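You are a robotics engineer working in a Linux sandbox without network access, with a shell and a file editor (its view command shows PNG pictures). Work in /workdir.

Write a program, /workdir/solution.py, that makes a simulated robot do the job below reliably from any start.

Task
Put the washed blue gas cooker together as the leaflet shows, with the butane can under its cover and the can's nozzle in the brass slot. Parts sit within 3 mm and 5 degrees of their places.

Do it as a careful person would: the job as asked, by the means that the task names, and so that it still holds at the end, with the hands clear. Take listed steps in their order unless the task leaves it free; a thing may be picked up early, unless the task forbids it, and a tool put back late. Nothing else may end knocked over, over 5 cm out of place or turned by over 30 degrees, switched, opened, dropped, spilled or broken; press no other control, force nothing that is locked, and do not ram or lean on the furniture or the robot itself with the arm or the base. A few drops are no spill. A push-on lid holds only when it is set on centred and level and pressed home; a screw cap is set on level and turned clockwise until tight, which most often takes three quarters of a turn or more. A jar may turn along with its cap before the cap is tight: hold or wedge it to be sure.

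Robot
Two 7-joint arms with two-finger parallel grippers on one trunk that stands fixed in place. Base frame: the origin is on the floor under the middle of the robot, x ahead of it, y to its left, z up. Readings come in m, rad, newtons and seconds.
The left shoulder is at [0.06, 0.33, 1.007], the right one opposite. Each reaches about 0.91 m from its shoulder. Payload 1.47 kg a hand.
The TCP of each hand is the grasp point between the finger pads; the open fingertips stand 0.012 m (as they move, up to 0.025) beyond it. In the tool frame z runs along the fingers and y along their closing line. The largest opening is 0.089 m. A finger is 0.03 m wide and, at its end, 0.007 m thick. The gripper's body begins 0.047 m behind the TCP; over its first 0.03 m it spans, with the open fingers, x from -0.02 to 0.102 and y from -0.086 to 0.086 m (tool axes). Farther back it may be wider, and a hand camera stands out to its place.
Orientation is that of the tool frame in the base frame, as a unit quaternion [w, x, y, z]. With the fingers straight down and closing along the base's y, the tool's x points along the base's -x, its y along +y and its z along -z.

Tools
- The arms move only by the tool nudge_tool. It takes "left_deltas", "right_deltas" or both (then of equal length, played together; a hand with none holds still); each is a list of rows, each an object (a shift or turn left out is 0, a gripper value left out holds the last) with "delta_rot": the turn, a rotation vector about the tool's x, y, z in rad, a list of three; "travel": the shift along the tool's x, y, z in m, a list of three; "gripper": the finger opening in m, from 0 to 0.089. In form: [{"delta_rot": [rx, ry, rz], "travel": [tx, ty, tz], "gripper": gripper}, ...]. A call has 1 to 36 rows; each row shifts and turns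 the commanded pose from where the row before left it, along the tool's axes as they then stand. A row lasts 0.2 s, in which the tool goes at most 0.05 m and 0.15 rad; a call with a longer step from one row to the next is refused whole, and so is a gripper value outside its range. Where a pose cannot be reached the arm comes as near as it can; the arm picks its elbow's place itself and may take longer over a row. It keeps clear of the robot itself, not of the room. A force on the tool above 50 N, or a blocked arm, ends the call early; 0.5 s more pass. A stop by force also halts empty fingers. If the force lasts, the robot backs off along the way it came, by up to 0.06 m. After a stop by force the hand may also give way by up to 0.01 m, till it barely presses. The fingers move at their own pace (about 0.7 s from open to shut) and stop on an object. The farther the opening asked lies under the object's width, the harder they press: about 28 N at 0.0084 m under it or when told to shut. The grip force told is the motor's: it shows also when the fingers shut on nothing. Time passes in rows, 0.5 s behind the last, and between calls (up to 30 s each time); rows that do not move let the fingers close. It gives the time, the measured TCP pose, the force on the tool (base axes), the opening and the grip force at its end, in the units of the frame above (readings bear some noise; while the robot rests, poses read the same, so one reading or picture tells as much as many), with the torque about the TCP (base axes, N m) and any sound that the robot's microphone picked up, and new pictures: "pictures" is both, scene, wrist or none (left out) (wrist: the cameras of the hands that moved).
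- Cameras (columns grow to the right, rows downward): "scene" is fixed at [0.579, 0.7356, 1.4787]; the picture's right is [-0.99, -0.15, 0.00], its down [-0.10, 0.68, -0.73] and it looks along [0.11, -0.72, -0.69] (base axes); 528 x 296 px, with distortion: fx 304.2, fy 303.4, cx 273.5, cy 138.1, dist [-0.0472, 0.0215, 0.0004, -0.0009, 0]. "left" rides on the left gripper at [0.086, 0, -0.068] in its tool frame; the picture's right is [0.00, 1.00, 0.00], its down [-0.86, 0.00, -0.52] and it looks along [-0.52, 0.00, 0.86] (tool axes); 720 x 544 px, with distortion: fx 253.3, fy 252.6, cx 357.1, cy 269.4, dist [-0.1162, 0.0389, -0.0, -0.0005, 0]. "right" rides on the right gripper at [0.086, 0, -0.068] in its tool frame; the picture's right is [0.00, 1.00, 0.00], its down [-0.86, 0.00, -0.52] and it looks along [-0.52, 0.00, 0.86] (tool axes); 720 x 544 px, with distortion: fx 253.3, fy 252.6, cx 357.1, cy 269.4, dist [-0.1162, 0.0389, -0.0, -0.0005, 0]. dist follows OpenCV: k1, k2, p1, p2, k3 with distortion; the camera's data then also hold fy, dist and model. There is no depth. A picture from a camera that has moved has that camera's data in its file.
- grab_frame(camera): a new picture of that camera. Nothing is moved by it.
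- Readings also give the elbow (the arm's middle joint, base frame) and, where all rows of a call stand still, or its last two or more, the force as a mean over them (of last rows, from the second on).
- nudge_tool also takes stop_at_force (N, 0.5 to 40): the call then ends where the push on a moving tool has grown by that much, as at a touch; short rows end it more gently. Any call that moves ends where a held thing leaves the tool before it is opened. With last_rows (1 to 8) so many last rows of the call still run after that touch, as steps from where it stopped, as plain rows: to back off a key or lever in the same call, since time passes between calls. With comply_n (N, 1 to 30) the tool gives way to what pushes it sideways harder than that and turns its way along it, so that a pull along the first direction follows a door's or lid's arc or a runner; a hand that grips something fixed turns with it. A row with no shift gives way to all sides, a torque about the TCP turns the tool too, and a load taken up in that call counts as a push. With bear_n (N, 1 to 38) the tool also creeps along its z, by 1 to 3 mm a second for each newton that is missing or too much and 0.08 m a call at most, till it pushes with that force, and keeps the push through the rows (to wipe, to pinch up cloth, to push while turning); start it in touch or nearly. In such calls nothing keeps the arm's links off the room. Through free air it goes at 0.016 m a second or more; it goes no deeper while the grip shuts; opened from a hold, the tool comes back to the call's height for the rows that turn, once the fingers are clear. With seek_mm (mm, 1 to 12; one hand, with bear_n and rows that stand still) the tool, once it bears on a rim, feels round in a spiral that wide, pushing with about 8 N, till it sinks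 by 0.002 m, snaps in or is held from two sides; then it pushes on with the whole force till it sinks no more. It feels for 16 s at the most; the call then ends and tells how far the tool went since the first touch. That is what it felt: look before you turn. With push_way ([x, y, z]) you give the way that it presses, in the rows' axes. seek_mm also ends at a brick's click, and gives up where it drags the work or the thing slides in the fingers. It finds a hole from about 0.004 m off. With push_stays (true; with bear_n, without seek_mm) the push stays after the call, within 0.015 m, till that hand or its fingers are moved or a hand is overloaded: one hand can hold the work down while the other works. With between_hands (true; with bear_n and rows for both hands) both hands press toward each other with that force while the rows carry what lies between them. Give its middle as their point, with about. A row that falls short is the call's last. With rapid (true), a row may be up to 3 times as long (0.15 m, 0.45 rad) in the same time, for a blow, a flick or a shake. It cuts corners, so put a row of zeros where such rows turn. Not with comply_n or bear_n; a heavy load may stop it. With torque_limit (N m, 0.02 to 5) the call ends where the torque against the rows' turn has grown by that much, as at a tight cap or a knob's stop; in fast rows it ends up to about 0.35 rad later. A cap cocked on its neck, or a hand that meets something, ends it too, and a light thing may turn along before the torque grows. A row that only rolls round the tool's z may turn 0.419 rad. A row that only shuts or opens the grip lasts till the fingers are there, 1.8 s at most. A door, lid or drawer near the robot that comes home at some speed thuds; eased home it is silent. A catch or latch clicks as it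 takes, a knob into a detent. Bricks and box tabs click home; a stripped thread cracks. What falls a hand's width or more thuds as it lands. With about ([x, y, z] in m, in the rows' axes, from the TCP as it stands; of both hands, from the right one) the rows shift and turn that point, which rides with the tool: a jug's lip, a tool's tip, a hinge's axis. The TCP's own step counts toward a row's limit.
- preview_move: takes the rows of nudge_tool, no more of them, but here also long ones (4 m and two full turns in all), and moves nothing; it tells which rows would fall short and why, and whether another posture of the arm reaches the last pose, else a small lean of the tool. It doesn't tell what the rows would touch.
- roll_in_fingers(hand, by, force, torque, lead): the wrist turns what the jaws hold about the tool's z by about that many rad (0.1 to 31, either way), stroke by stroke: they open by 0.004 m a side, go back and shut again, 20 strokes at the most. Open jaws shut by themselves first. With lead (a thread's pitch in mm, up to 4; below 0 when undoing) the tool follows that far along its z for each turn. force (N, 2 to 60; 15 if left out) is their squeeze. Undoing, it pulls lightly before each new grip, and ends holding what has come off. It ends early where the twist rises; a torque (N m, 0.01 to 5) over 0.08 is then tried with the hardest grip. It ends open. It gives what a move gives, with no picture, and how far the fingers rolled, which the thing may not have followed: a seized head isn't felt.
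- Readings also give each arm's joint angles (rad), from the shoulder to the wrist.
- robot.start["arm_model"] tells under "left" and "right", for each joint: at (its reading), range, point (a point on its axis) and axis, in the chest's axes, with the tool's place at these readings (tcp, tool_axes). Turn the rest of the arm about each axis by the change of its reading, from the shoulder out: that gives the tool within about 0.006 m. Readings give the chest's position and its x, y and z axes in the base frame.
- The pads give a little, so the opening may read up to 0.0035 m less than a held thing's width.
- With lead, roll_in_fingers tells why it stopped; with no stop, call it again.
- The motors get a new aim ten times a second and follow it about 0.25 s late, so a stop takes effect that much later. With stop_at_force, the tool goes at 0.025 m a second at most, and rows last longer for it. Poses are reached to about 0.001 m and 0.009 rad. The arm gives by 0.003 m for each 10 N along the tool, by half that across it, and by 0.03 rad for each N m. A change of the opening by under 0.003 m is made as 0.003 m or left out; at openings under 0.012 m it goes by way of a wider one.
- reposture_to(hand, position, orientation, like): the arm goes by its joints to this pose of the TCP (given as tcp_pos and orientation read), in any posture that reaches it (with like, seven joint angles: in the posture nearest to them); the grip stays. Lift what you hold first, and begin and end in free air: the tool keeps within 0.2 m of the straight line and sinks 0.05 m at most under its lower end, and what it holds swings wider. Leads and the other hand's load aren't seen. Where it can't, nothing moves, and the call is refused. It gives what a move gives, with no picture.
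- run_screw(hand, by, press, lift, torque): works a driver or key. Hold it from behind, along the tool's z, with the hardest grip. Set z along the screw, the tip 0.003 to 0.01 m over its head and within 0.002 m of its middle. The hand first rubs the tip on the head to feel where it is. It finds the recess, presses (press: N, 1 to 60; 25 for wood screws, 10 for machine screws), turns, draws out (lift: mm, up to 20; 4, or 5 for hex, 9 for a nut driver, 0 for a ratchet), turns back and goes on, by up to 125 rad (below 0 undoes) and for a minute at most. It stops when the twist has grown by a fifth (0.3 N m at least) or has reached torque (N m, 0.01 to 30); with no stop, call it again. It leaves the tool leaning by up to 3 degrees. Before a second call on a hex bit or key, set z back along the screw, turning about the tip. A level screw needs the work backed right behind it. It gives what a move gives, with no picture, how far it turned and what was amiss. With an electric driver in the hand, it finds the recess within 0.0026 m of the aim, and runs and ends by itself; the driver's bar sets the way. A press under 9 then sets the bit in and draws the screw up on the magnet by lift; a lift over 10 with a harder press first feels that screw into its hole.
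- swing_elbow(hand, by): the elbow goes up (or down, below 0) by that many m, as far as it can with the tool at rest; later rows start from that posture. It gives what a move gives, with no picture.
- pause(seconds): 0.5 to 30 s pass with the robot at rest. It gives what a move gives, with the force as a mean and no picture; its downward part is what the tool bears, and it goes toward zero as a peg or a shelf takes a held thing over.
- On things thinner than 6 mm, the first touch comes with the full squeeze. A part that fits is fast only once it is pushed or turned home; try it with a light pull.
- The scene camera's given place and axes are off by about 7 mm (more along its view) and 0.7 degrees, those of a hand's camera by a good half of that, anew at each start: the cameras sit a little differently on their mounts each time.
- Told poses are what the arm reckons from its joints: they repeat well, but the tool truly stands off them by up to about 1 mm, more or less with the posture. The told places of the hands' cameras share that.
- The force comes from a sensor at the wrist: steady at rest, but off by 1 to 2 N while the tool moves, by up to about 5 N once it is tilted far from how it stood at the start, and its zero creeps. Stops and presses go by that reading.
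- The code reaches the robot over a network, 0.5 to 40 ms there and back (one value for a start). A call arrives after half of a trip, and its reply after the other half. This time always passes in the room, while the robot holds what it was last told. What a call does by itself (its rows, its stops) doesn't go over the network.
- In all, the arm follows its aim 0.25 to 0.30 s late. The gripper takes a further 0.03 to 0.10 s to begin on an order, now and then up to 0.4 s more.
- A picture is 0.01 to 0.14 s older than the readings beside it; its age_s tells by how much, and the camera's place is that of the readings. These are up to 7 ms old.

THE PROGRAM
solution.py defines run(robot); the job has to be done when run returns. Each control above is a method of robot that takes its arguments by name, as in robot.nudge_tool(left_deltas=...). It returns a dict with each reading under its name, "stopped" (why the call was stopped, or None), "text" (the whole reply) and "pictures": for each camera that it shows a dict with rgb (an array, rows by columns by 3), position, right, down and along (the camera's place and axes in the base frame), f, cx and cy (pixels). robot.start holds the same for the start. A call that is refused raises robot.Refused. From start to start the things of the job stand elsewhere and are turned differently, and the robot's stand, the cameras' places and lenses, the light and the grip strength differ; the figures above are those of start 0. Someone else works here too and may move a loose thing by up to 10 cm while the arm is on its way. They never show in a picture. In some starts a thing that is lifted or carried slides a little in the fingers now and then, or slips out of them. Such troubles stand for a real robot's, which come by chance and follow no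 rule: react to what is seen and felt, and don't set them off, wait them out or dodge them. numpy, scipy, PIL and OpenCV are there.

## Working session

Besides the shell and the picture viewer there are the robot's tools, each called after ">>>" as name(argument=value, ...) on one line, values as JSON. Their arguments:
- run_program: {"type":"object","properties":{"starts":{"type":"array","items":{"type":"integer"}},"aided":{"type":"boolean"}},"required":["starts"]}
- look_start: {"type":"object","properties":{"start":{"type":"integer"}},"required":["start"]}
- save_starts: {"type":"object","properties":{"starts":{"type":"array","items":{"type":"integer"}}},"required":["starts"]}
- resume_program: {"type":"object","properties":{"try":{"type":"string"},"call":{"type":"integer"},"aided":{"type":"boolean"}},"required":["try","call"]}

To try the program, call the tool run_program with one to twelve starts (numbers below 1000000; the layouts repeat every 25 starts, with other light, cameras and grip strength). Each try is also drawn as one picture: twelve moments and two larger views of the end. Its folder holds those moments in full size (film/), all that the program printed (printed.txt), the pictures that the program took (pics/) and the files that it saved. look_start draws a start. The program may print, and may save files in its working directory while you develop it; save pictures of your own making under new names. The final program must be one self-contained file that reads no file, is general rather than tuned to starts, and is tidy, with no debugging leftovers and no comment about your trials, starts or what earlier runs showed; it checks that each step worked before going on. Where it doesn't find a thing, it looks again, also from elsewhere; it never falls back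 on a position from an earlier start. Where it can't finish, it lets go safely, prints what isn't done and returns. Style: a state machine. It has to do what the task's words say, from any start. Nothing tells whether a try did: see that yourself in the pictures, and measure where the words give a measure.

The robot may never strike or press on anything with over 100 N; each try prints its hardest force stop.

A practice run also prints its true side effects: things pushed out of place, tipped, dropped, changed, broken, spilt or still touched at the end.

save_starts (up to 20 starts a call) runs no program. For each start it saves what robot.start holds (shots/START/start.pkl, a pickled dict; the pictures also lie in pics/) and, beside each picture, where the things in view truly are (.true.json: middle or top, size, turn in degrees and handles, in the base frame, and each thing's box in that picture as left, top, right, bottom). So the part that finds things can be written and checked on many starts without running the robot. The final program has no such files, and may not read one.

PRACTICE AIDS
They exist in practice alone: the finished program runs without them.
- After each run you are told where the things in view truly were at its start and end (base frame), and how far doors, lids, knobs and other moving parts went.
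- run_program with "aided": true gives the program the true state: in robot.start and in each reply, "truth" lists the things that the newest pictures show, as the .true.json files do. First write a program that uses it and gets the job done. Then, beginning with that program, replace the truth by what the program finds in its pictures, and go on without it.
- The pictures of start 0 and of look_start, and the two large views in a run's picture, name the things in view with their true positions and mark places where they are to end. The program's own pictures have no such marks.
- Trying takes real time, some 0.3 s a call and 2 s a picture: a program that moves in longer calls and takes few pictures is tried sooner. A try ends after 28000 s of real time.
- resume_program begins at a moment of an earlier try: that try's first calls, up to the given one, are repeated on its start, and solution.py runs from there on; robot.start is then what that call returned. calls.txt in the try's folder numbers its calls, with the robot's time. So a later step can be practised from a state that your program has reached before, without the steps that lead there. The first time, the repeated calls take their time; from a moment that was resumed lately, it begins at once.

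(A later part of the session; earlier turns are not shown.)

View /workdir/runs/032_start2032/film.png

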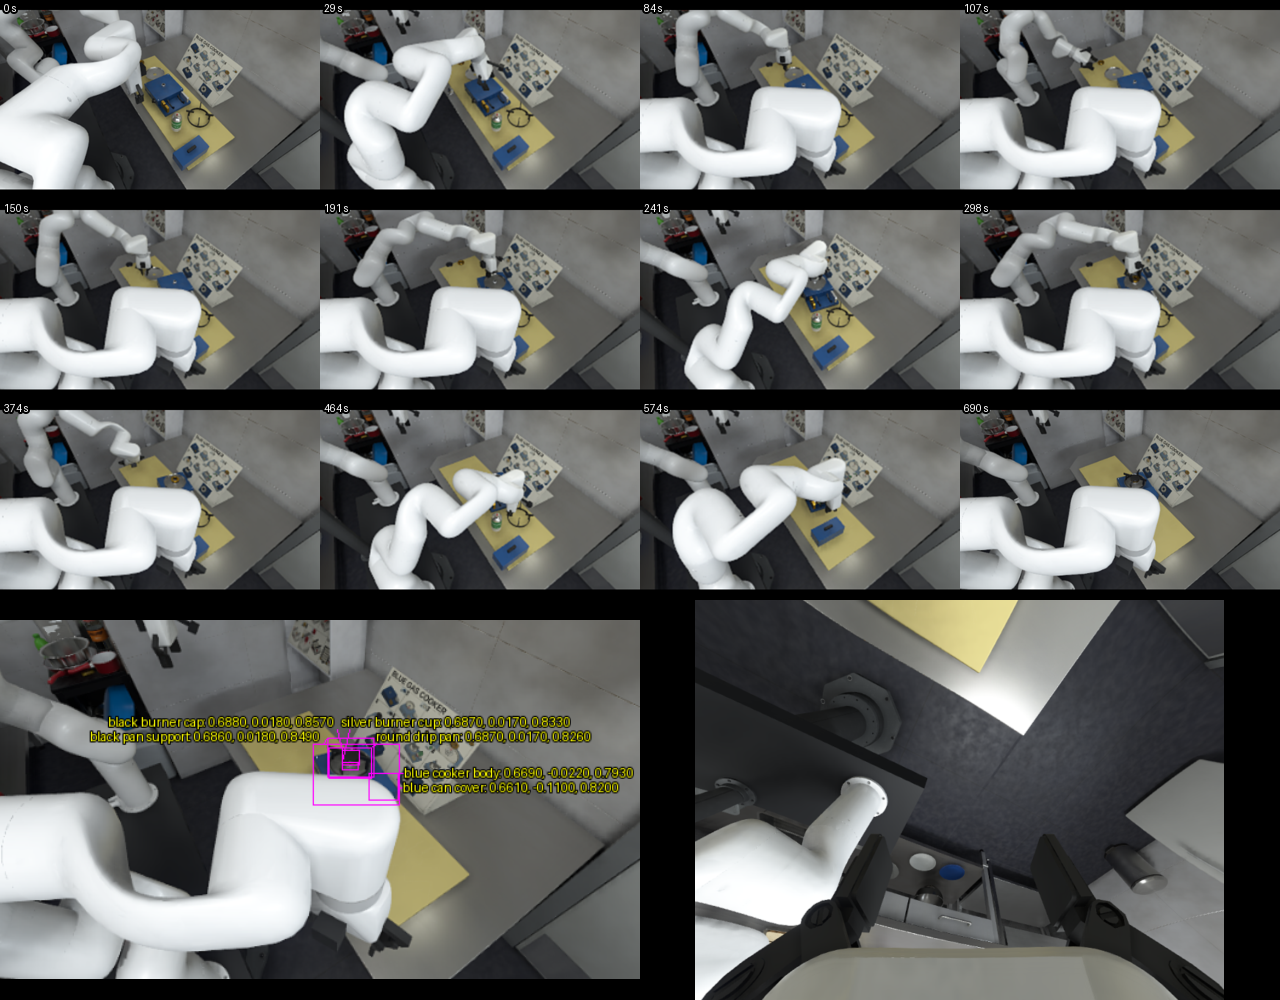

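>>> run_program(starts=[2036,2037,2038,2039,2040,2041,2042,2043,2044,2045,2046,2047])

```text
start 2036: the program ran to its end; ended at 489 s after 280 calls; force stops 0; side effects: none; picture: runs/033_start2036/film.png
truly, at the start (base frame, m): blue cooker body middle [0.645, -0.056, 0.793], turned -91.0 degrees; round drip pan middle [0.733, 0.178, 0.76], turned -91.0 degrees; black pan support middle [0.721, -0.292, 0.78], turned -91.0 degrees; silver burner cup middle [0.506, 0.207, 0.764], turned 138.0 degrees; brass flame ring middle [0.566, 0.362, 0.76], turned -14.0 degrees; black burner cap middle [0.672, 0.312, 0.759], turned -7.0 degrees; green butane can middle [0.496, -0.268, 0.82], turned 92.0 degrees; blue can cover middle [0.535, -0.403, 0.794], turned 128.0 degrees; yellow prep board middle [0.654, -0.056, 0.746], turned -91.0 degrees
truly, at the end (base frame, m): blue cooker body middle [0.645, -0.056, 0.793], turned -91.0 degrees; round drip pan middle [0.655, -0.014, 0.826], turned -110.0 degrees; black pan support middle [0.655, -0.013, 0.849], turned -91.0 degrees; silver burner cup middle [0.655, -0.014, 0.833], turned 58.0 degrees; brass flame ring middle [0.654, -0.014, 0.847], turned 108.0 degrees; black burner cap middle [0.655, -0.014, 0.857], turned -90.0 degrees; green butane can middle [0.651, -0.144, 0.81], turned -91.0 degrees; blue can cover middle [0.652, -0.143, 0.82], turned 89.0 degrees
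The drip pan is in place.
The silver cup is in place.
Setback in CARRY: the part has left the hand.
The brass ring is in place.
The black cap is in place.
The pan support is in place.
The butane can is in place.
The can cover is in place.
The cooker is put together.

start 2037: the program ran to its end; ended at 487 s after 266 calls; force stops 0; side effects: none; picture: runs/033_start2037/film.png
truly, at the start (base frame, m): blue cooker body middle [0.614, -0.092, 0.793], turned 176.0 degrees; round drip pan middle [0.715, 0.191, 0.76], turned -3.0 degrees; black pan support middle [0.73, -0.295, 0.78], turned -90.0 degrees; silver burner cup middle [0.487, 0.105, 0.759], turned -63.0 degrees; brass flame ring middle [0.539, 0.227, 0.76], turned 87.0 degrees; black burner cap middle [0.562, 0.33, 0.759], turned -145.0 degrees; green butane can middle [0.507, -0.309, 0.82], turned 85.0 degrees; blue can cover middle [0.573, -0.417, 0.794], turned 86.0 degrees; yellow prep board middle [0.66, -0.06, 0.746], turned -90.0 degrees
truly, at the end (base frame, m): blue cooker body middle [0.614, -0.092, 0.793], turned 176.0 degrees; round drip pan middle [0.656, -0.104, 0.826], turned 0.0 degrees; black pan support middle [0.655, -0.104, 0.849], turned -4.0 degrees; silver burner cup middle [0.655, -0.104, 0.833], turned -125.0 degrees; brass flame ring middle [0.655, -0.104, 0.847], turned 45.0 degrees; black burner cap middle [0.656, -0.104, 0.857], turned -50.0 degrees; green butane can middle [0.526, -0.089, 0.81], turned 176.0 degrees; blue can cover middle [0.526, -0.094, 0.82], turned 176.0 degrees
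The drip pan is in place.
The silver cup is in place.
The brass ring is in place.
The black cap is in place.
The pan support is in place.
The butane can is in place.
The can cover is in place.
The cooker is put together.

start 2038: the program ran to its end; ended at 418 s after 227 calls; force stops 0; side effects: none; picture: runs/033_start2038/film.png
truly, at the start (base frame, m): blue cooker body middle [0.552, 0.092, 0.793], turned -90.0 degrees; round drip pan middle [0.636, 0.327, 0.76], turned -90.0 degrees; black pan support middle [0.631, -0.143, 0.78], turned -90.0 degrees; silver burner cup middle [0.407, 0.321, 0.764], turned -100.0 degrees; brass flame ring middle [0.462, 0.447, 0.76], turned 19.0 degrees; black burner cap middle [0.564, 0.461, 0.759], turned 91.0 degrees; green butane can middle [0.438, -0.147, 0.82], turned 166.0 degrees; blue can cover middle [0.459, -0.286, 0.794], turned 3.0 degrees; yellow prep board middle [0.561, 0.092, 0.746], turned -90.0 degrees
truly, at the end (base frame, m): blue cooker body middle [0.552, 0.092, 0.793], turned -90.0 degrees; round drip pan middle [0.561, 0.134, 0.826], turned -112.0 degrees; black pan support middle [0.561, 0.134, 0.849], turned -90.0 degrees; silver burner cup middle [0.561, 0.134, 0.833], turned -122.0 degrees; brass flame ring middle [0.561, 0.135, 0.847], turned -18.0 degrees; black burner cap middle [0.561, 0.135, 0.857], turned 56.0 degrees; blue can cover middle [0.561, 0.004, 0.82], turned 90.0 degrees
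The drip pan is in place.
The silver cup is in place.
The brass ring is in place.
The black cap is in place.
The pan support is in place.
The butane can is in place.
The can cover is in place.
The cooker is put together.

start 2039: the program ran to its end; ended at 476 s after 269 calls; force stops 0; side effects: none; picture: runs/033_start2039/film.png
truly, at the start (base frame, m): blue cooker body middle [0.651, -0.01, 0.793], turned -90.0 degrees; round drip pan middle [0.735, 0.225, 0.76], turned -90.0 degrees; black pan support middle [0.705, -0.228, 0.78], turned 0.0 degrees; silver burner cup middle [0.479, 0.25, 0.761], turned 158.0 degrees; brass flame ring middle [0.576, 0.321, 0.76], turned -165.0 degrees; black burner cap middle [0.612, 0.439, 0.755], turned -122.0 degrees; green butane can middle [0.539, -0.243, 0.82], turned -140.0 degrees; blue can cover middle [0.569, -0.418, 0.794], turned 157.0 degrees; yellow prep board middle [0.66, -0.01, 0.746], turned -90.0 degrees
truly, at the end (base frame, m): blue cooker body middle [0.651, -0.01, 0.793], turned -90.0 degrees; round drip pan middle [0.661, 0.031, 0.826], turned -115.0 degrees; black pan support middle [0.66, 0.032, 0.849], turned 90.0 degrees; silver burner cup middle [0.66, 0.032, 0.833], turned 81.0 degrees; brass flame ring middle [0.661, 0.031, 0.847], turned 173.0 degrees; black burner cap middle [0.661, 0.031, 0.857], turned -177.0 degrees; green butane can middle [0.656, -0.099, 0.81], turned 90.0 degrees; blue can cover middle [0.659, -0.099, 0.82], turned 90.0 degrees
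The drip pan is in place.
The silver cup is in place.
The brass ring is in place.
The black cap is in place.
The pan support is in place.
The butane can is in place.
The can cover is in place.
The cooker is put together.

start 2040: the program ran to its end; ended at 493 s after 269 calls; force stops 0; side effects: none; picture: runs/033_start2040/film.png
truly, at the start (base frame, m): blue cooker body middle [0.554, 0.043, 0.794], turned -14.0 degrees; round drip pan middle [0.675, 0.282, 0.76], turned -89.0 degrees; black pan support middle [0.679, -0.188, 0.78], turned -89.0 degrees; silver burner cup middle [0.452, 0.291, 0.764], turned 159.0 degrees; brass flame ring middle [0.49, 0.467, 0.76], turned -30.0 degrees; black burner cap middle [0.617, 0.408, 0.759], turned 65.0 degrees; green butane can middle [0.462, -0.163, 0.82], turned -105.0 degrees; blue can cover middle [0.619, -0.345, 0.794], turned -67.0 degrees; yellow prep board middle [0.605, 0.045, 0.746], turned -89.0 degrees
truly, at the end (base frame, m): blue cooker body middle [0.555, 0.044, 0.793], turned -14.0 degrees; round drip pan middle [0.516, 0.063, 0.826], turned -121.0 degrees; black pan support middle [0.518, 0.063, 0.849], turned -104.0 degrees; silver burner cup middle [0.517, 0.064, 0.833], turned 131.0 degrees; brass flame ring middle [0.517, 0.064, 0.847], turned -86.0 degrees; black burner cap middle [0.517, 0.064, 0.857], turned 36.0 degrees; green butane can middle [0.641, 0.027, 0.81], turned 166.0 degrees; blue can cover middle [0.643, 0.031, 0.82], turned 165.0 degrees
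The drip pan is in place.
The silver cup is in place.
The brass ring is in place.
Setback in CARRY: the part has left the hand.
The black cap is in place.
The pan support is in place.
The butane can is in place.
The can cover is in place.
The cooker is put together.

start 2041: the program ran to its end; ended at 497 s after 288 calls; force stops 0; side effects: none; picture: runs/033_start2041/film.png
truly, at the start (base frame, m): blue cooker body middle [0.642, -0.026, 0.793], turned 87.0 degrees; round drip pan middle [0.785, 0.225, 0.76], turned -90.0 degrees; black pan support middle [0.78, -0.245, 0.78], turned -90.0 degrees; silver burner cup middle [0.578, 0.427, 0.764], turned -174.0 degrees; brass flame ring middle [0.597, 0.26, 0.76], turned -21.0 degrees; black burner cap middle [0.705, 0.392, 0.759], turned 102.0 degrees; green butane can middle [0.584, -0.219, 0.82], turned -176.0 degrees; blue can cover middle [0.683, -0.404, 0.794], turned -92.0 degrees
truly, at the end (base frame, m): blue cooker body middle [0.642, -0.026, 0.793], turned 87.0 degrees; round drip pan middle [0.631, -0.069, 0.826], turned -113.0 degrees; black pan support middle [0.631, -0.069, 0.849], turned -93.0 degrees; silver burner cup middle [0.631, -0.068, 0.833], turned 65.0 degrees; brass flame ring middle [0.63, -0.069, 0.847], turned 28.0 degrees; black burner cap middle [0.63, -0.069, 0.857], turned 19.0 degrees; green butane can middle [0.642, 0.063, 0.81], turned 88.0 degrees; blue can cover middle [0.636, 0.062, 0.82], turned -92.0 degrees
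The drip pan is in place.
The silver cup is in place.
The brass ring is in place.
The black cap is in place.
The pan support is in place.
The butane can is in place.
Setback in LIFT: the part has left the hand.
The can cover is in place.
The cooker is put together.

start 2042: the program ran to its end; ended at 555 s after 326 calls; force stops 0; side effects: none; picture: runs/033_start2042/film.png
truly, at the start (base frame, m): blue cooker body middle [0.686, -0.038, 0.793], turned -180.0 degrees; round drip pan middle [0.793, 0.189, 0.76], turned -93.0 degrees; black pan support middle [0.776, -0.251, 0.78], turned -91.0 degrees; silver burner cup middle [0.552, 0.178, 0.764], turned 80.0 degrees; brass flame ring middle [0.626, 0.256, 0.76], turned -91.0 degrees; black burner cap middle [0.676, 0.382, 0.759], turned 69.0 degrees; green butane can middle [0.656, -0.257, 0.82], turned -67.0 degrees; blue can cover middle [0.731, -0.416, 0.794], turned -66.0 degrees; yellow prep board middle [0.708, -0.015, 0.746], turned -91.0 degrees
truly, at the end (base frame, m): blue cooker body middle [0.686, -0.038, 0.793], turned -180.0 degrees; round drip pan middle [0.728, -0.046, 0.826], turned -91.0 degrees; black pan support middle [0.728, -0.046, 0.849], turned 1.0 degrees; silver burner cup middle [0.728, -0.046, 0.833], turned 64.0 degrees; brass flame ring middle [0.728, -0.046, 0.847], turned -26.0 degrees; black burner cap middle [0.728, -0.046, 0.857], turned 110.0 degrees; blue can cover middle [0.597, -0.048, 0.82], turned 0.0 degrees
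The drip pan is in place.
The silver cup is in place.
The brass ring is in place.
The black cap is in place.
The pan support is in place.
The butane can is in place.
The can cover is in place.
The cooker is put together.

start 2043: the program ran to its end; ended at 491 s after 275 calls; force stops 0; side effects: none; picture: runs/033_start2043/film.png
truly, at the start (base frame, m): blue cooker body middle [0.643, -0.062, 0.793], turned -90.0 degrees; round drip pan middle [0.728, 0.173, 0.76], turned -90.0 degrees; black pan support middle [0.721, -0.297, 0.78], turned -90.0 degrees; silver burner cup middle [0.497, 0.158, 0.764], turned 167.0 degrees; brass flame ring middle [0.568, 0.208, 0.76], turned -90.0 degrees; black burner cap middle [0.609, 0.288, 0.759], turned 75.0 degrees; green butane can middle [0.558, -0.293, 0.82], turned -4.0 degrees; blue can cover middle [0.578, -0.453, 0.794], turned -75.0 degrees; yellow prep board middle [0.652, -0.062, 0.746], turned -90.0 degrees
truly, at the end (base frame, m): blue cooker body middle [0.643, -0.062, 0.793], turned -90.0 degrees; round drip pan middle [0.652, -0.02, 0.826], turned -106.0 degrees; black pan support middle [0.653, -0.02, 0.849], turned -90.0 degrees; silver burner cup middle [0.652, -0.02, 0.833], turned 156.0 degrees; brass flame ring middle [0.652, -0.019, 0.847], turned -99.0 degrees; black burner cap middle [0.653, -0.02, 0.857], turned -71.0 degrees; blue can cover middle [0.651, -0.149, 0.82], turned -90.0 degrees
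The drip pan is in place.
The silver cup is in place.
The brass ring is in place.
The black cap is in place.
The pan support is in place.
The butane can is in place.
The can cover is in place.
The cooker is put together.

start 2044: the program ran to its end; ended at 753 s after 408 calls; force stops 0; side effects: none; picture: runs/033_start2044/film.png
truly, at the start (base frame, m): blue cooker body middle [0.684, 0.098, 0.793], turned -92.0 degrees; round drip pan middle [0.777, 0.329, 0.76], turned -92.0 degrees; black pan support middle [0.753, -0.14, 0.78], turned -92.0 degrees; silver burner cup middle [0.587, 0.29, 0.764], turned 51.0 degrees; brass flame ring middle [0.618, 0.37, 0.76], turned -92.0 degrees; black burner cap middle [0.634, 0.476, 0.759], turned 52.0 degrees; green butane can middle [0.625, -0.098, 0.82], turned -150.0 degrees; blue can cover middle [0.732, -0.303, 0.794], turned -71.0 degrees
truly, at the end (base frame, m): blue cooker body middle [0.684, 0.098, 0.793], turned -92.0 degrees; round drip pan middle [0.695, 0.139, 0.826], turned -109.0 degrees; black pan support middle [0.695, 0.14, 0.849], turned -92.0 degrees; silver burner cup middle [0.695, 0.139, 0.833], turned 57.0 degrees; brass flame ring middle [0.695, 0.14, 0.847], turned -125.0 degrees; black burner cap middle [0.695, 0.14, 0.857], turned -67.0 degrees; blue can cover middle [0.689, 0.01, 0.82], turned -92.0 degrees
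Setback in CARRY: the part has left the hand.
Setback in CARRY: the part has left the hand.
The drip pan is in place.
The silver cup is in place.
Setback in CARRY: the part has left the hand.
The brass ring is in place.
Setback in CARRY: the part has left the hand.
The black cap is in place.
The pan support is in place.
The butane can is in place.
The can cover is in place.
The cooker is put together.

start 2045: the program ran to its end; ended at 458 s after 256 calls; force stops 0; side effects: none; picture: runs/033_start2045/film.png
truly, at the start (base frame, m): blue cooker body middle [0.602, -0.011, 0.793], turned -90.0 degrees; round drip pan middle [0.672, 0.233, 0.76], turned 120.0 degrees; black pan support middle [0.681, -0.246, 0.78], turned -90.0 degrees; silver burner cup middle [0.511, 0.177, 0.764], turned 1.0 degrees; brass flame ring middle [0.511, 0.269, 0.76], turned 16.0 degrees; black burner cap middle [0.543, 0.445, 0.75], turned -12.0 degrees; green butane can middle [0.497, -0.248, 0.82], turned -26.0 degrees; blue can cover middle [0.634, -0.371, 0.794], turned 92.0 degrees; yellow prep board middle [0.611, -0.011, 0.746], turned -90.0 degrees
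truly, at the end (base frame, m): blue cooker body middle [0.602, -0.011, 0.793], turned -90.0 degrees; round drip pan middle [0.61, 0.031, 0.826], turned 101.0 degrees; black pan support middle [0.611, 0.032, 0.849], turned 0.0 degrees; silver burner cup middle [0.611, 0.031, 0.833], turned -10.0 degrees; brass flame ring middle [0.61, 0.031, 0.847], turned -2.0 degrees; black burner cap middle [0.611, 0.031, 0.857], turned -57.0 degrees; blue can cover middle [0.61, -0.099, 0.82], turned 90.0 degrees
The drip pan is in place.
The silver cup is in place.
The brass ring is in place.
The black cap is in place.
The pan support is in place.
The butane can is in place.
The can cover is in place.
The cooker is put together.

start 2046: the program ran to its end; ended at 464 s after 264 calls; force stops 0; side effects: none; picture: runs/033_start2046/film.png
truly, at the start (base frame, m): blue cooker body middle [0.55, -0.059, 0.793], turned -90.0 degrees; round drip pan middle [0.636, 0.176, 0.76], turned -90.0 degrees; black pan support middle [0.627, -0.294, 0.78], turned -90.0 degrees; silver burner cup middle [0.38, 0.052, 0.761], turned -115.0 degrees; brass flame ring middle [0.493, 0.393, 0.756], turned -87.0 degrees; black burner cap middle [0.507, 0.262, 0.759], turned -33.0 degrees; green butane can middle [0.413, -0.26, 0.82], turned -10.0 degrees; blue can cover middle [0.482, -0.422, 0.794], turned -7.0 degrees; yellow prep board middle [0.559, -0.059, 0.746], turned -90.0 degrees
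truly, at the end (base frame, m): blue cooker body middle [0.55, -0.059, 0.793], turned -90.0 degrees; round drip pan middle [0.56, -0.016, 0.826], turned -104.0 degrees; black pan support middle [0.56, -0.016, 0.849], turned -90.0 degrees; silver burner cup middle [0.56, -0.016, 0.833], turned 116.0 degrees; brass flame ring middle [0.56, -0.016, 0.847], turned -176.0 degrees; black burner cap middle [0.56, -0.015, 0.857], turned -50.0 degrees; blue can cover middle [0.558, -0.147, 0.82], turned 90.0 degrees
The drip pan is in place.
The silver cup is in place.
The brass ring is in place.
The black cap is in place.
The pan support is in place.
The butane can is in place.
The can cover is in place.
The cooker is put together.

start 2047: the program ran to its end; ended at 624 s after 340 calls; force stops 0; side effects: none; picture: runs/033_start2047/film.png
truly, at the start (base frame, m): blue cooker body middle [0.602, -0.074, 0.793], turned -90.0 degrees; round drip pan middle [0.686, 0.161, 0.76], turned -90.0 degrees; black pan support middle [0.681, -0.309, 0.78], turned -90.0 degrees; silver burner cup middle [0.436, 0.129, 0.758], turned -150.0 degrees; brass flame ring middle [0.542, 0.287, 0.76], turned 11.0 degrees; black burner cap middle [0.68, 0.289, 0.759], turned 81.0 degrees; green butane can middle [0.474, -0.26, 0.82], turned -74.0 degrees; blue can cover middle [0.495, -0.453, 0.794], turned 96.0 degrees; yellow prep board middle [0.611, -0.074, 0.746], turned -90.0 degrees
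truly, at the end (base frame, m): blue cooker body middle [0.602, -0.074, 0.793], turned -90.0 degrees; round drip pan middle [0.611, -0.032, 0.826], turned -118.0 degrees; black pan support middle [0.611, -0.032, 0.849], turned -90.0 degrees; blue can cover middle [0.61, -0.162, 0.82], turned 90.0 degrees
The drip pan is in place.
The silver cup is in place.
The brass ring is in place.
The black cap is in place.
The pan support is in place.
The butane can is in place.
Setback in LIFT: the part has left the hand.
The can cover is in place.
The can cover is in place.
The cooker is put together.
```

View /workdir/runs/033_start2047/film.png

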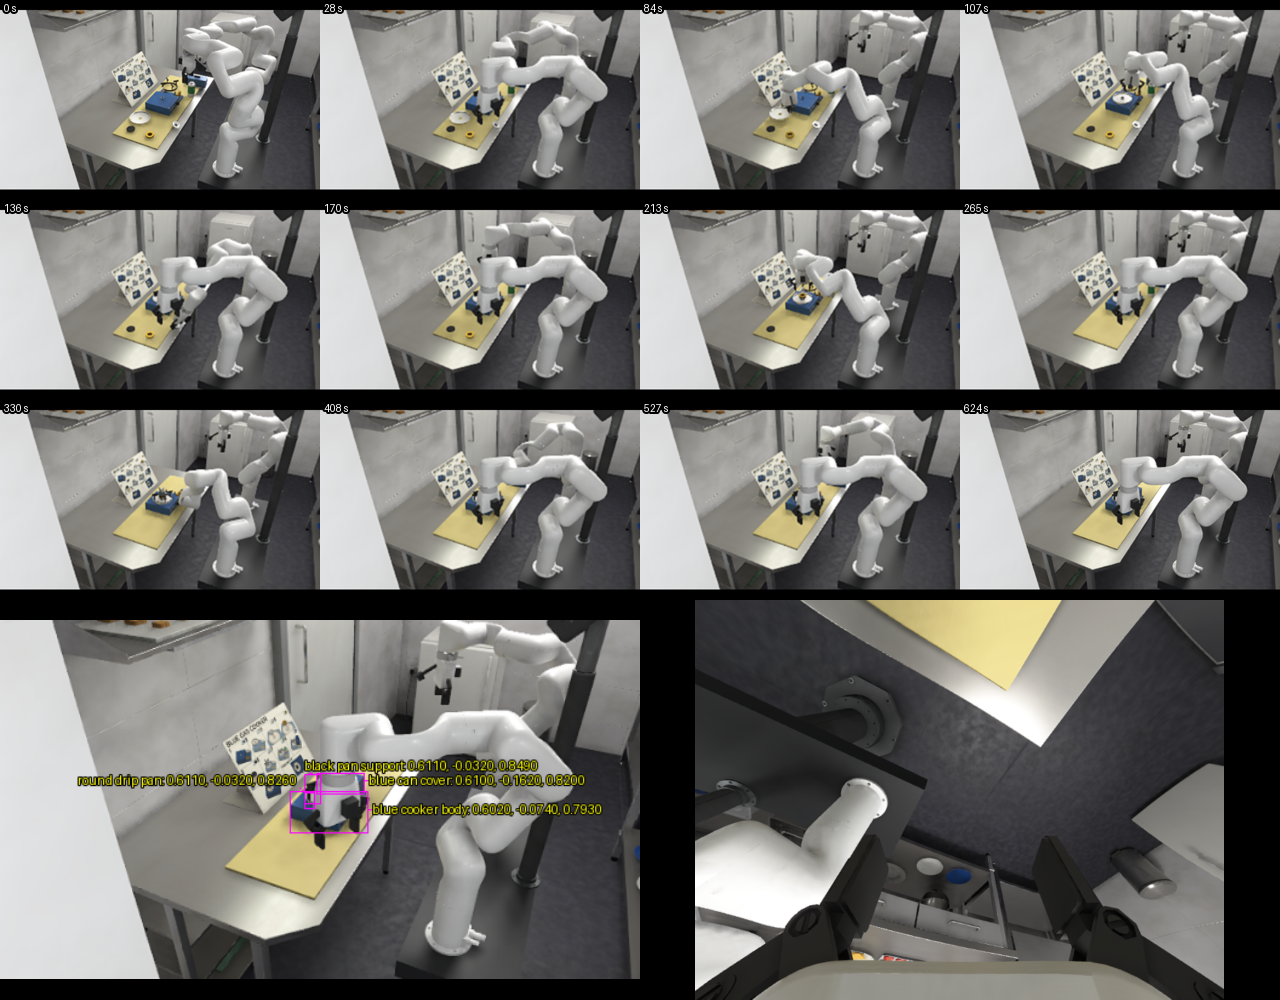

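```bash
cd /workdir && tail -75 runs/033_start2047/calls.txt | awk '{printf "%s %s %s; ", $1,$2,substr($4,1,4)}'; echo; ls runs/033_start2047/pics | grep png | tail -22; cat dev/mont.py | head -30
```

```text
266 481.4 prev; 267 483.0 nudg; 268 484.9 repo; 269 484.9 prev; 270 486.9 nudg; 271 487.9 nudg; 272 488.2 prev; 273 490.1 nudg; 274 491.8 repo; 275 491.9 prev; 276 492.6 nudg; 277 494.7 repo; 278 494.7 prev; 279 496.3 nudg; 280 497.3 nudg; 281 497.4 prev; 282 499.0 nudg; 283 501.1 repo; 284 501.2 prev; 285 503.5 nudg; 286 504.5 nudg; 287 504.8 prev; 288 507.2 nudg; 289 509.4 repo; 290 509.4 prev; 291 511.0 nudg; 292 511.9 nudg; 293 512.0 prev; 294 519.0 nudg; 295 520.0 nudg; 296 520.2 prev; 297 526.7 nudg; 298 527.7 nudg; 299 527.8 prev; 300 530.0 nudg; 301 530.9 nudg; 302 557.0 prev; 303 562.8 nudg; 304 563.7 nudg; 305 565.1 nudg; 306 566.1 nudg; 307 568.5 nudg; 308 570.9 nudg; 309 571.8 nudg; 310 573.1 nudg; 311 574.1 nudg; 312 576.5 nudg; 313 577.4 nudg; 314 577.6 prev; 315 581.1 nudg; 316 582.1 nudg; 317 584.8 nudg; 318 585.8 nudg; 319 587.4 nudg; 320 588.3 nudg; 321 596.1 nudg; 322 598.7 nudg; 323 599.7 nudg; 324 600.6 nudg; 325 605.2 nudg; 326 606.4 nudg; 327 607.4 nudg; 328 608.3 nudg; 329 608.7 prev; 330 612.0 nudg; 331 613.0 nudg; 332 613.0 prev; 333 615.4 nudg; 334 616.4 nudg; 335 617.2 prev; 336 617.3 prev; 337 619.1 nudg; 338 623.2 repo; 339 623.2 prev; 340 624.0 nudg; 
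272_right.png
278_right.png
282_right.png
285_right.png
288_right.png
294_right.png
303_left.png
309_left.png
319_right.png
325_right.png
331_right.png
334_right.png
338_right.png
341_right.png
345_right.png
350_right.png
354_right.png
357_right.png
359_right.png
370_right.png
373_right.png
376_right.png
import sys
from PIL import Image
# usage: mont.py out cols scale [crop=l,t,r,b] [rot] files...
a=sys.argv[1:]
out,cols,sc=a[0],int(a[1]),float(a[2]); a=a[3:]
crop=None;rot=False
if a[0].startswith('crop='): crop=[int(v) for v in a[0][5:].split(',')]; a=a[1:]
if a[0]=='rot': rot=True; a=a[1:]
ims=[]
for f in a:
    im=Image.open(f).convert('RGB')
    if crop: im=im.crop(crop)
    if rot: im=im.rotate(180)
    ims.append(im.resize((int(im.width*sc),int(im.height*sc)),Image.LANCZOS))
w=max(i.width for i in ims);h=max(i.height for i in ims)
W=Image.new('RGB',(w*cols,h*((len(ims)+cols-1)//cols)))
for k,i in enumerate(ims): W.paste(i,(w*(k%cols),h*(k//cols)))
W.save(out)
```

```bash
cd /workdir && P=runs/033_start2047/pics; ls $P | grep png | tail -34 | tr '\n' ' '; python dev/mont.py v/a.png 4 0.5 $(ls $P/*.png | tail -28 | head -16); python dev/mont.py v/b.png 4 0.5 $(ls $P/*.png | tail -12)
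```

```text
198_right.png 208_left.png 214_left.png 218_left.png 223_left.png 226_left.png 236_left.png 244_right.png 250_right.png 259_right.png 262_right.png 265_right.png 272_right.png 278_right.png 282_right.png 285_right.png 288_right.png 294_right.png 303_left.png 309_left.png 319_right.png 325_right.png 331_right.png 334_right.png 338_right.png 341_right.png 345_right.png 350_right.png 354_right.png 357_right.png 359_right.png 370_right.png 373_right.png 376_right.png 
```

View /workdir/v/a.png

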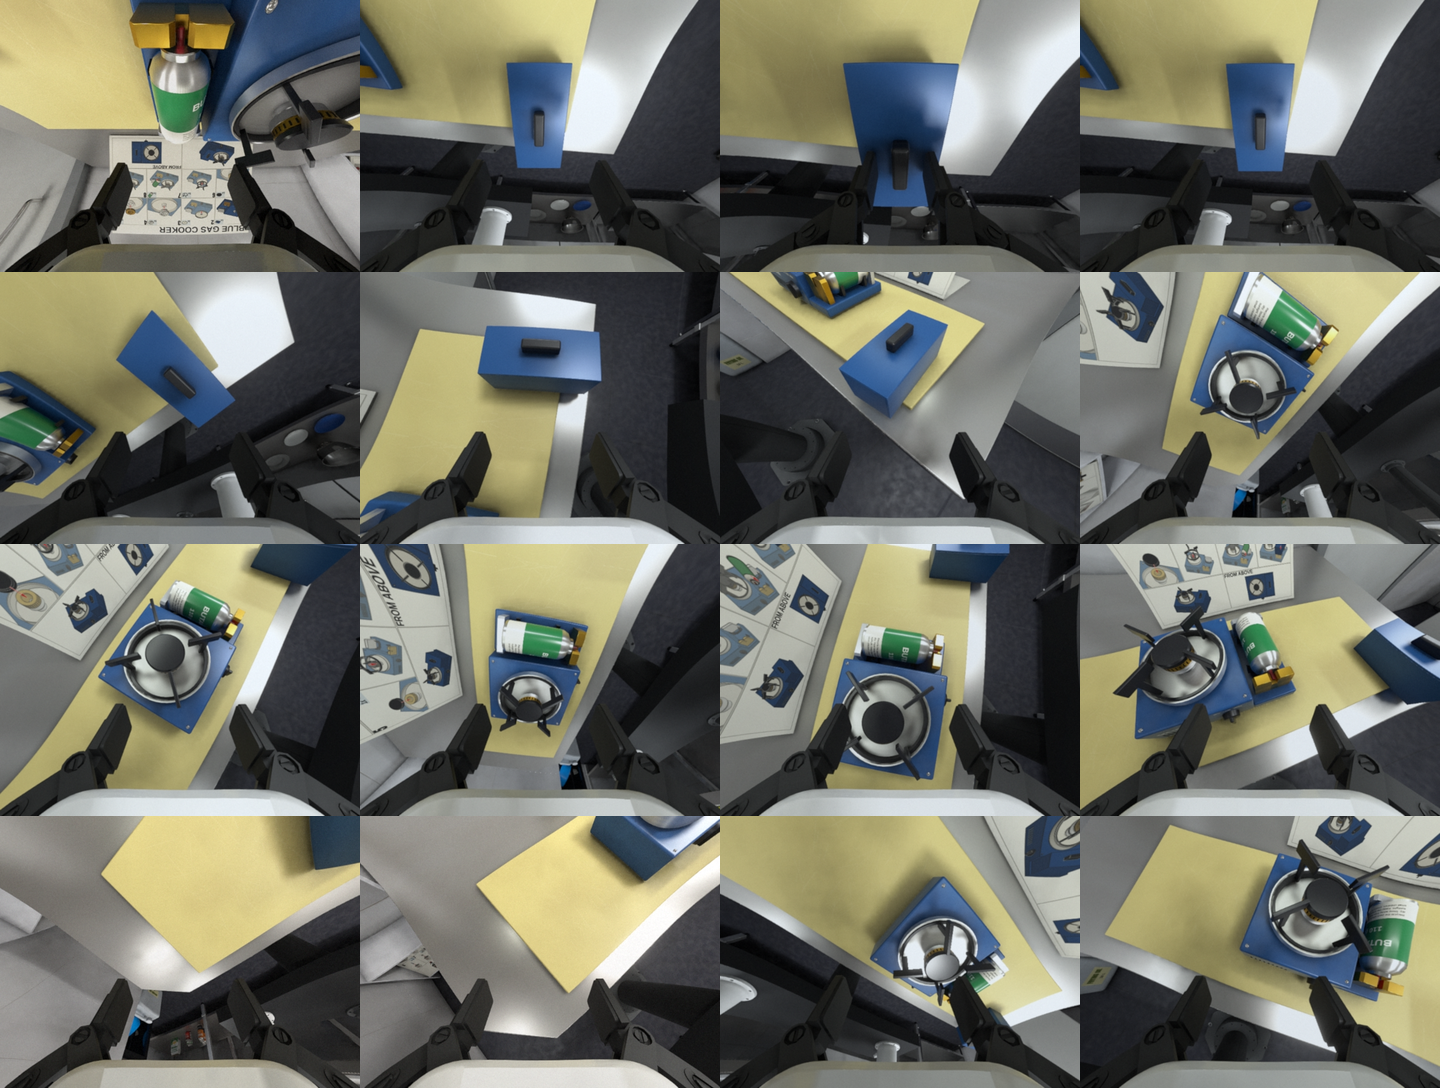

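View /workdir/v/b.png

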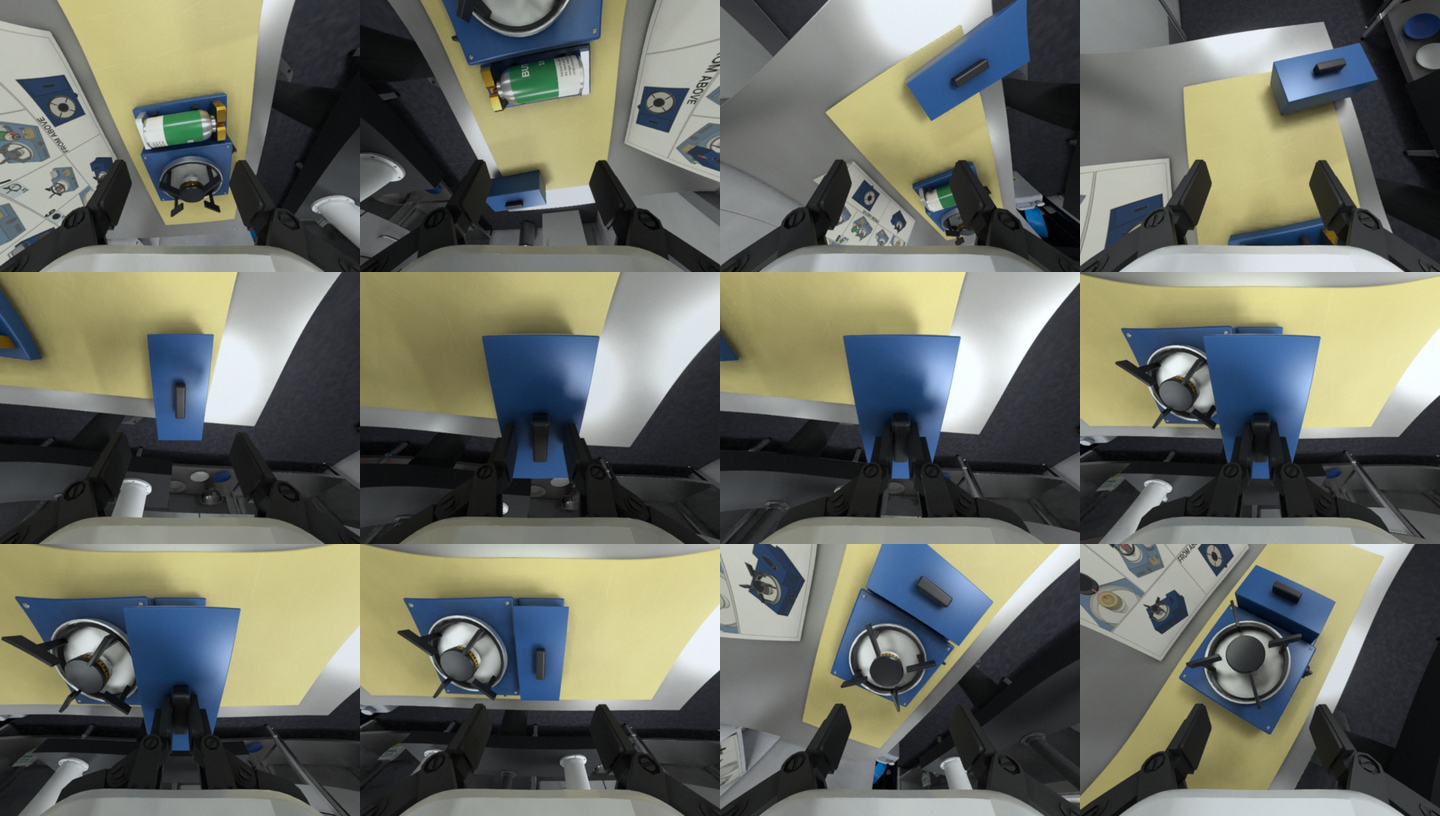

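```bash
cd /workdir && cat src/e_fit.py
```

```text
# ------------------------------------------------------------------------------------------ edge fitting


def ramp(value, low, high):
    return np.clip((value - low) / (high - low), 0, 1)


def told_camera(picture):
    u, _, v = np.linalg.svd(np.array([picture["right"], picture["down"], picture["along"]]).T)
    return pose(picture["position"], u @ v)


def colour_cast(image):
    """The colour in which grey things show."""
    few, cast = image[::4, ::4].reshape(-1, 3) + 4, np.ones(3)
    for limit in (0.3, 0.16, 0.1):
        even = few / cast
        grey = few[(np.ptp(even, axis=1) < limit * even.max(1)) & (few.min(1) > 70) & (few.max(1) < 245)]
        if len(grey) > 200:
            cast = np.median(grey / grey.mean(1, keepdims=True), 0)
    return cast


class View:
    """One picture of a hand camera, with its colour classes and the areas that are burnt out to white.
    Its screens are the hand and what that holds."""

    def __init__(self, picture, opening, lens):
        self.lens, self.hand = lens, hand_shape(round(opening, 4))
        self.tool = told_camera(picture) @ inverse(NOMINAL_MOUNT)
        self.screens = {self.hand: self.tool}
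        self.focal = np.array([picture["f"], picture.get("fy", picture["f"])])
        self.centre = np.array([picture["cx"], picture["cy"]])
        self.dist = np.array(picture.get("dist", np.zeros(5)), float)
        self.size = np.array(picture["rgb"].shape[1::-1])
        self.image = cv2.GaussianBlur(np.asarray(picture["rgb"], np.float32), (0, 0), 0.7)
        self.burnt = cv2.erode((self.image.min(2) > 248).astype(np.float32), np.ones((5, 5)))
        self.grains = {}
        lens.casts.append(colour_cast(self.image))

    def classes(self):
        """How well each pixel suits each colour class, after evening out the camera's colour cast."""
        image = cv2.GaussianBlur(self.image, (0, 0), 0.7) + 4
        r, g, b = np.moveaxis(image / np.median(self.lens.casts, 0).astype(np.float32), 2, 0)
        top, least = np.maximum(np.maximum(r, g), b), np.minimum(np.minimum(r, g), b)
        light = top / np.percentile(image[::4, ::4].max(2), 85)
        warm, tint = (r - b) / (r + b), 1 - least / top
        classes, lit = np.ones((7, *r.shape), np.float32), ramp(light, 0.25, 0.4)
        classes[BLUE] = ramp(-warm, 0.1, 0.2) * ramp(b / g, 1.0, 1.1) * ramp(b - r, 8, 16)
        classes[BRASS] = ramp(warm, 0.36, 0.5) * ramp(r / g, 1.08, 1.2)
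        classes[BLACK] = ramp(-light, -0.85, -0.25) * ramp(least - top, -34, -18)
        classes[SILVER] = ramp(-tint, -0.3, -0.18) * lit
        classes[GREEN] = ramp(g / r, 1.2, 1.4) * ramp(g / b, 1.1, 1.25) * ramp(g - r, 10, 20)
        classes[YELLOW] = ramp(warm, 0.03, 0.1) * (1 - classes[BRASS]) * ramp(g / b, 1.05, 1.15) * lit
        return classes

    def grain(self, blur):
        """The picture's edge directions, as doubled angles so that they can be blurred."""
        if not self.grains:
            dx, dy = (cv2.Sobel(self.image, cv2.CV_32F, *order, scale=1 / 8) for order in ((1, 0), (0, 1)))
            xx, yy, xy = (dx * dx).sum(2), (dy * dy).sum(2), (dx * dy).sum(2)
            energy = xx + yy + 1e-6
            contrast = np.maximum(np.sqrt(energy) / (self.image.max(2) + 60) - 0.008, 0)
            self.grains[0] = np.dstack([xx - yy, 2 * xy]) * (contrast / (contrast + 0.03) / energy)[..., None]
        if blur not in self.grains:
            self.grains[blur] = cv2.GaussianBlur(self.grains[0], (0, 0), blur)
        return self.grains[blur]

    def unmasked(self):
        """One where the picture shows the room, nought where it shows a screen."""
        grid = np.stack(np.meshgrid(*(np.arange(3.5, n, 8) for n in self.size)), -1)
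        matrix = np.array([[self.focal[0], 0, self.centre[0]], [0, self.focal[1], self.centre[1]], [0, 0, 1]])
        rays = cv2.undistortPoints(grid.reshape(-1, 1, 2), matrix, self.dist)[:, 0]
        points = apply(self.camera, 0.25 * unit(np.c_[rays, np.ones(len(rays))]))
        hidden = np.any([shape.hides(apply(inverse(T), points), apply(inverse(T), self.camera[:3, 3]))
                         for shape, T in self.screens.items()], 0).reshape(grid.shape[:2])
        return cv2.resize(1 - cv2.dilate(hidden.astype(np.float32), np.ones((2, 2))), tuple(map(int, self.size)))

    def add_screen(self, shape, T):
        self.screens[shape] = T
        self.__dict__.pop("unmasked", None)

    def shows(self, pixels):
        return self.read(self.unmasked, pixels) * self.within(pixels, 2)

    def evidence(self, shape, T, shifts, blur, rough=False):
        """For each shift of the shape: how much of its outline lies on like edges, and how much of it is in view.
        A rough answer also counts edges that the shape itself hides."""
        eye = apply(inverse(T), self.camera[:3, 3])
        rows, points, out, outline = visible_edges(shape.edges, eye)
        few = np.arange(0, len(rows), 1 + len(rows) // (120 if rough else 240))
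        if not rough:
            few = few[~shape.hides(points[few] + out[few] * outline[few, None] * 0.4 * MM, eye)]
        if not len(few):
            return np.zeros((2, len(shifts)))
        M = inverse(self.camera) @ T
        local = apply(M, points[few])
        u, v = unit(self.pixels(local + rows[few, ALONG] @ M[:3, :3].T * 0.2 * MM) - self.pixels(local)).T
        pixels = self.pixels((local + (shifts @ self.camera[:3, :3])[:, None]).astype(np.float32))
        weight = np.where(outline[few], 1, 0.5) * (self.within(pixels) if shape is self.hand else self.shows(pixels))
        match = (self.read(self.grain(blur), pixels) * np.c_[v * v - u * u, -2 * u * v]).sum(2)
        return np.array([(match * weight).sum(1), weight.sum(1)])

    @property
    def camera(self):
        return self.tool @ self.lens.mount

    def pixels(self, local):
        """Where points given in the camera's frame show."""
        depth = np.maximum(local[..., 2], 1e-3)
        x, y = np.clip(local[..., 0] / depth, -3, 3), np.clip(local[..., 1] / depth, -3, 3)
        k1, k2, p1, p2, k3 = self.dist.tolist()
        r2 = x * x + y * y
        scale = 1 + r2 * (k1 + r2 * (k2 + r2 * k3))
        bent = np.stack([x * scale + 2 * p1 * x * y + p2 * (r2 + 2 * x * x),
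                         y * scale + p1 * (r2 + 2 * y * y) + 2 * p2 * x * y], -1)
        return bent * self.focal.astype(x.dtype) + self.centre.astype(x.dtype)

    def project(self, points):
        return self.pixels(apply(inverse(self.camera), points))

    def scale(self, point):
        """Pixels to the metre at a point."""
        return self.focal[0] / np.linalg.norm(point - self.camera[:3, 3])

    def within(self, pixels, border=6):
        return ((pixels > border) & (pixels < self.size - border)).all(-1)

    @staticmethod
    def read(image, pixels):
        flat = pixels.reshape(-1, pixels.shape[-2], 2).astype(np.float32)
        values = [cv2.remap(image, flat[k:k + 30000], None, cv2.INTER_LINEAR, borderMode=cv2.BORDER_REPLICATE)
                  for k in range(0, len(flat), 30000)]
        return np.concatenate(values).reshape(*pixels.shape[:-1], *image.shape[2:])


class Lens:
    """Where a hand's camera truly sits on the tool, and the colour casts of its pictures."""

    def __init__(self):
        self.mount, self.casts = NOMINAL_MOUNT.copy(), []


class Trace:
    """The visible edge samples of one shape in one view, and the picture's edges nearest to them.
    It is dazzled if the shape is silver and lies where the picture is burnt out."""

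    STEP = 0.5

    def __init__(self, view, shape, T, others=()):
        self.view = view
        eye = view.camera[:3, 3]
        rows, points, out, outline = visible_edges(shape.edges, apply(inverse(T), eye))
        world = apply(T, points)
        keep = view.within(view.project(world))
        probe = world + out @ T[:3, :3].T * np.where(outline, 0.4 * MM, 0)[:, None]
        for other, place in {**dict(others), **view.screens, shape: T}.items():
            back, live = inverse(place), np.flatnonzero(keep)
            keep[live[other.hides(apply(back, probe[live]), apply(back, eye))]] = False
        self.points, self.out, self.along = points[keep], out[keep], rows[keep, ALONG]
        self.outline, self.colour = outline[keep], rows[keep, COLOUR].astype(int)
        silver = world[keep][self.colour == SILVER]
        self.dazzled = len(silver) and view.read(view.burnt, view.project(silver[None])).sum() > 0.4 * keep.sum()

    def place(self, T):
        """The samples in the camera's frame, their pixels, and the outward normals in the picture."""
        view = self.view
        M = inverse(view.camera) @ T
        local = apply(M, self.points)
        pixels = view.pixels(local)
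        along = unit(view.pixels(local + self.along @ M[:3, :3].T * 0.2 * MM) - pixels)
        normals = along[:, ::-1] * [1, -1]
        outward = view.pixels(local + self.out @ M[:3, :3].T * 0.2 * MM) - pixels
        return local, pixels, normals * np.where((normals * outward).sum(1) < 0, -1, 1)[:, None]

    def search(self, T, span):
        """Looks across each sample, up to span pixels far, for an edge with the right colour inside it."""
        view = self.view
        _, pixels, normals = self.place(T)
        offsets = np.arange(-span - 1, span + 1.01, self.STEP)
        line = pixels[:, None] + normals[:, None] * offsets[:, None]
        along = normals[:, None, ::-1] * [1, -1]
        profile = sum(view.read(view.image, line + along * k) for k in (-1.5, 0, 1.5)) / 3
        slope = np.linalg.norm(profile[:, 2:] - profile[:, :-2], axis=2) / (profile[:, 1:-1].max(2) + 60)
        suits = np.ones_like(slope)
        for colour in set(self.colour[self.outline]) - {ANY, SILVER}:
            mine = self.outline & (self.colour == colour)
            inside = view.read(view.classes[colour], line[mine, 1:-1] - normals[mine, None] * 1.8)
            glare = ramp(view.read(view.image, line[mine, 1:-1] - normals[mine, None] * 1.8).max(2), 215, 245)
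            suits[mine] = 0.25 + 0.75 * np.maximum(inside, glare * (colour in (BRASS, BLUE)))
        before, here, after = slope[:, :-2], slope[:, 1:-1], slope[:, 2:]
        merit = np.where((here >= before) & (here > after), np.sqrt(here) * suits[:, 1:-1], 0)
        merit *= np.exp(-0.5 * (offsets[2:-2] / (0.6 * span)) ** 2)
        rows, best = np.arange(len(pixels)), merit.argmax(1)
        a, b, c = before[rows, best], here[rows, best], after[rows, best]
        offset = offsets[2:-2][best] + self.STEP * np.clip(0.5 * (a - c) / np.minimum(a - 2 * b + c, -1e-9), -1, 1)
        self.strength = ramp(b, 0.015, 0.07) * suits[:, 1:-1][rows, best] * (merit[rows, best] > 0)
        self.targets, self.normals, self.offset = pixels + normals * offset[:, None], normals, offset

    def equations(self, T, scale):
        """Weights and misses in pixels, and their slopes for moving the shape and for moving the camera."""
        view = self.view
        camera = view.camera
        local = apply(inverse(camera) @ T, self.points)
        pixels = view.pixels(local)
        miss = ((pixels - self.targets) * self.normals).sum(1)
        moves = np.stack([view.pixels(local + axis * 1e-5) - pixels for axis in np.eye(3)], 1)
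        slope = (moves * self.normals[:, None]).sum(2) / 1e-5
        weight = self.strength * np.where(self.outline, 1, 0.5) / (1 + (miss / scale) ** 2) ** 2
        world = slope @ camera[:3, :3].T
        by_shape = np.hstack([world, np.cross(self.points @ T[:3, :3].T, world)])
        return weight, miss, by_shape, -np.hstack([slope, np.cross(local, slope)])

    def agreement(self):
        """The weighted count of samples that lie on an edge of the picture, and the count of all."""
        weight = np.where(self.outline, 1, 0.5)
        return (weight * ramp(self.strength, 0.1, 0.6) * ramp(-np.abs(self.offset), -1.5, -0.7)).sum(), weight.sum()


class Fit:
    """A pose found in pictures, the share of the model's edges that bear it out, and how many were in view.
    It is dazzled if none of the pictures could have shown the thing well."""

    def __init__(self, T, score, seen, dazzled):
        self.pose, self.score, self.seen, self.dazzled = T, score, seen, dazzled
        self.merit = score * seen / (seen + 25)

    @property
    def sure(self):
        return self.merit > 0.35


def fit_pose(shape, T, views, others=(), spans=(8, 5, 3, 2, 2), slack=(0.02, 0.02, 0.02, 0.3, 0.3, 0.3), axes=None):
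    """Moves a shape till its edges lie on those in the views.  slack says how far it may stray along the axes."""
    first = T
    turn = np.kron(np.eye(2), np.eye(3) if axes is None else axes)
    prior = turn @ np.diag(1 / np.square(slack)) @ turn.T
    traces = []
    for k, span in enumerate(spans):
        if k % 2 == 0:
            traces = [t for t in (Trace(view, shape, T, others) for view in views) if len(t.points) > 5]
        for trace in traces:
            trace.search(T, span)
        for _ in range(3):
            A, b = prior.copy(), prior @ offset_from(T, first)
            for trace in traces:
                weight, miss, J, _ = trace.equations(T, max(0.5 * span, 0.8))
                A += J.T @ (J * weight[:, None])
                b += J.T @ (weight * miss)
            T = nudged(T, -np.linalg.solve(A, b))
    for trace in traces:
        trace.search(T, 2)
    clear = [trace for trace in traces if not trace.dazzled]
    good, seen = np.sum([(0, 0)] + [trace.agreement() for trace in clear or traces], 0)
    return Fit(T, good / max(seen, 1), seen, bool(traces and not clear))
```

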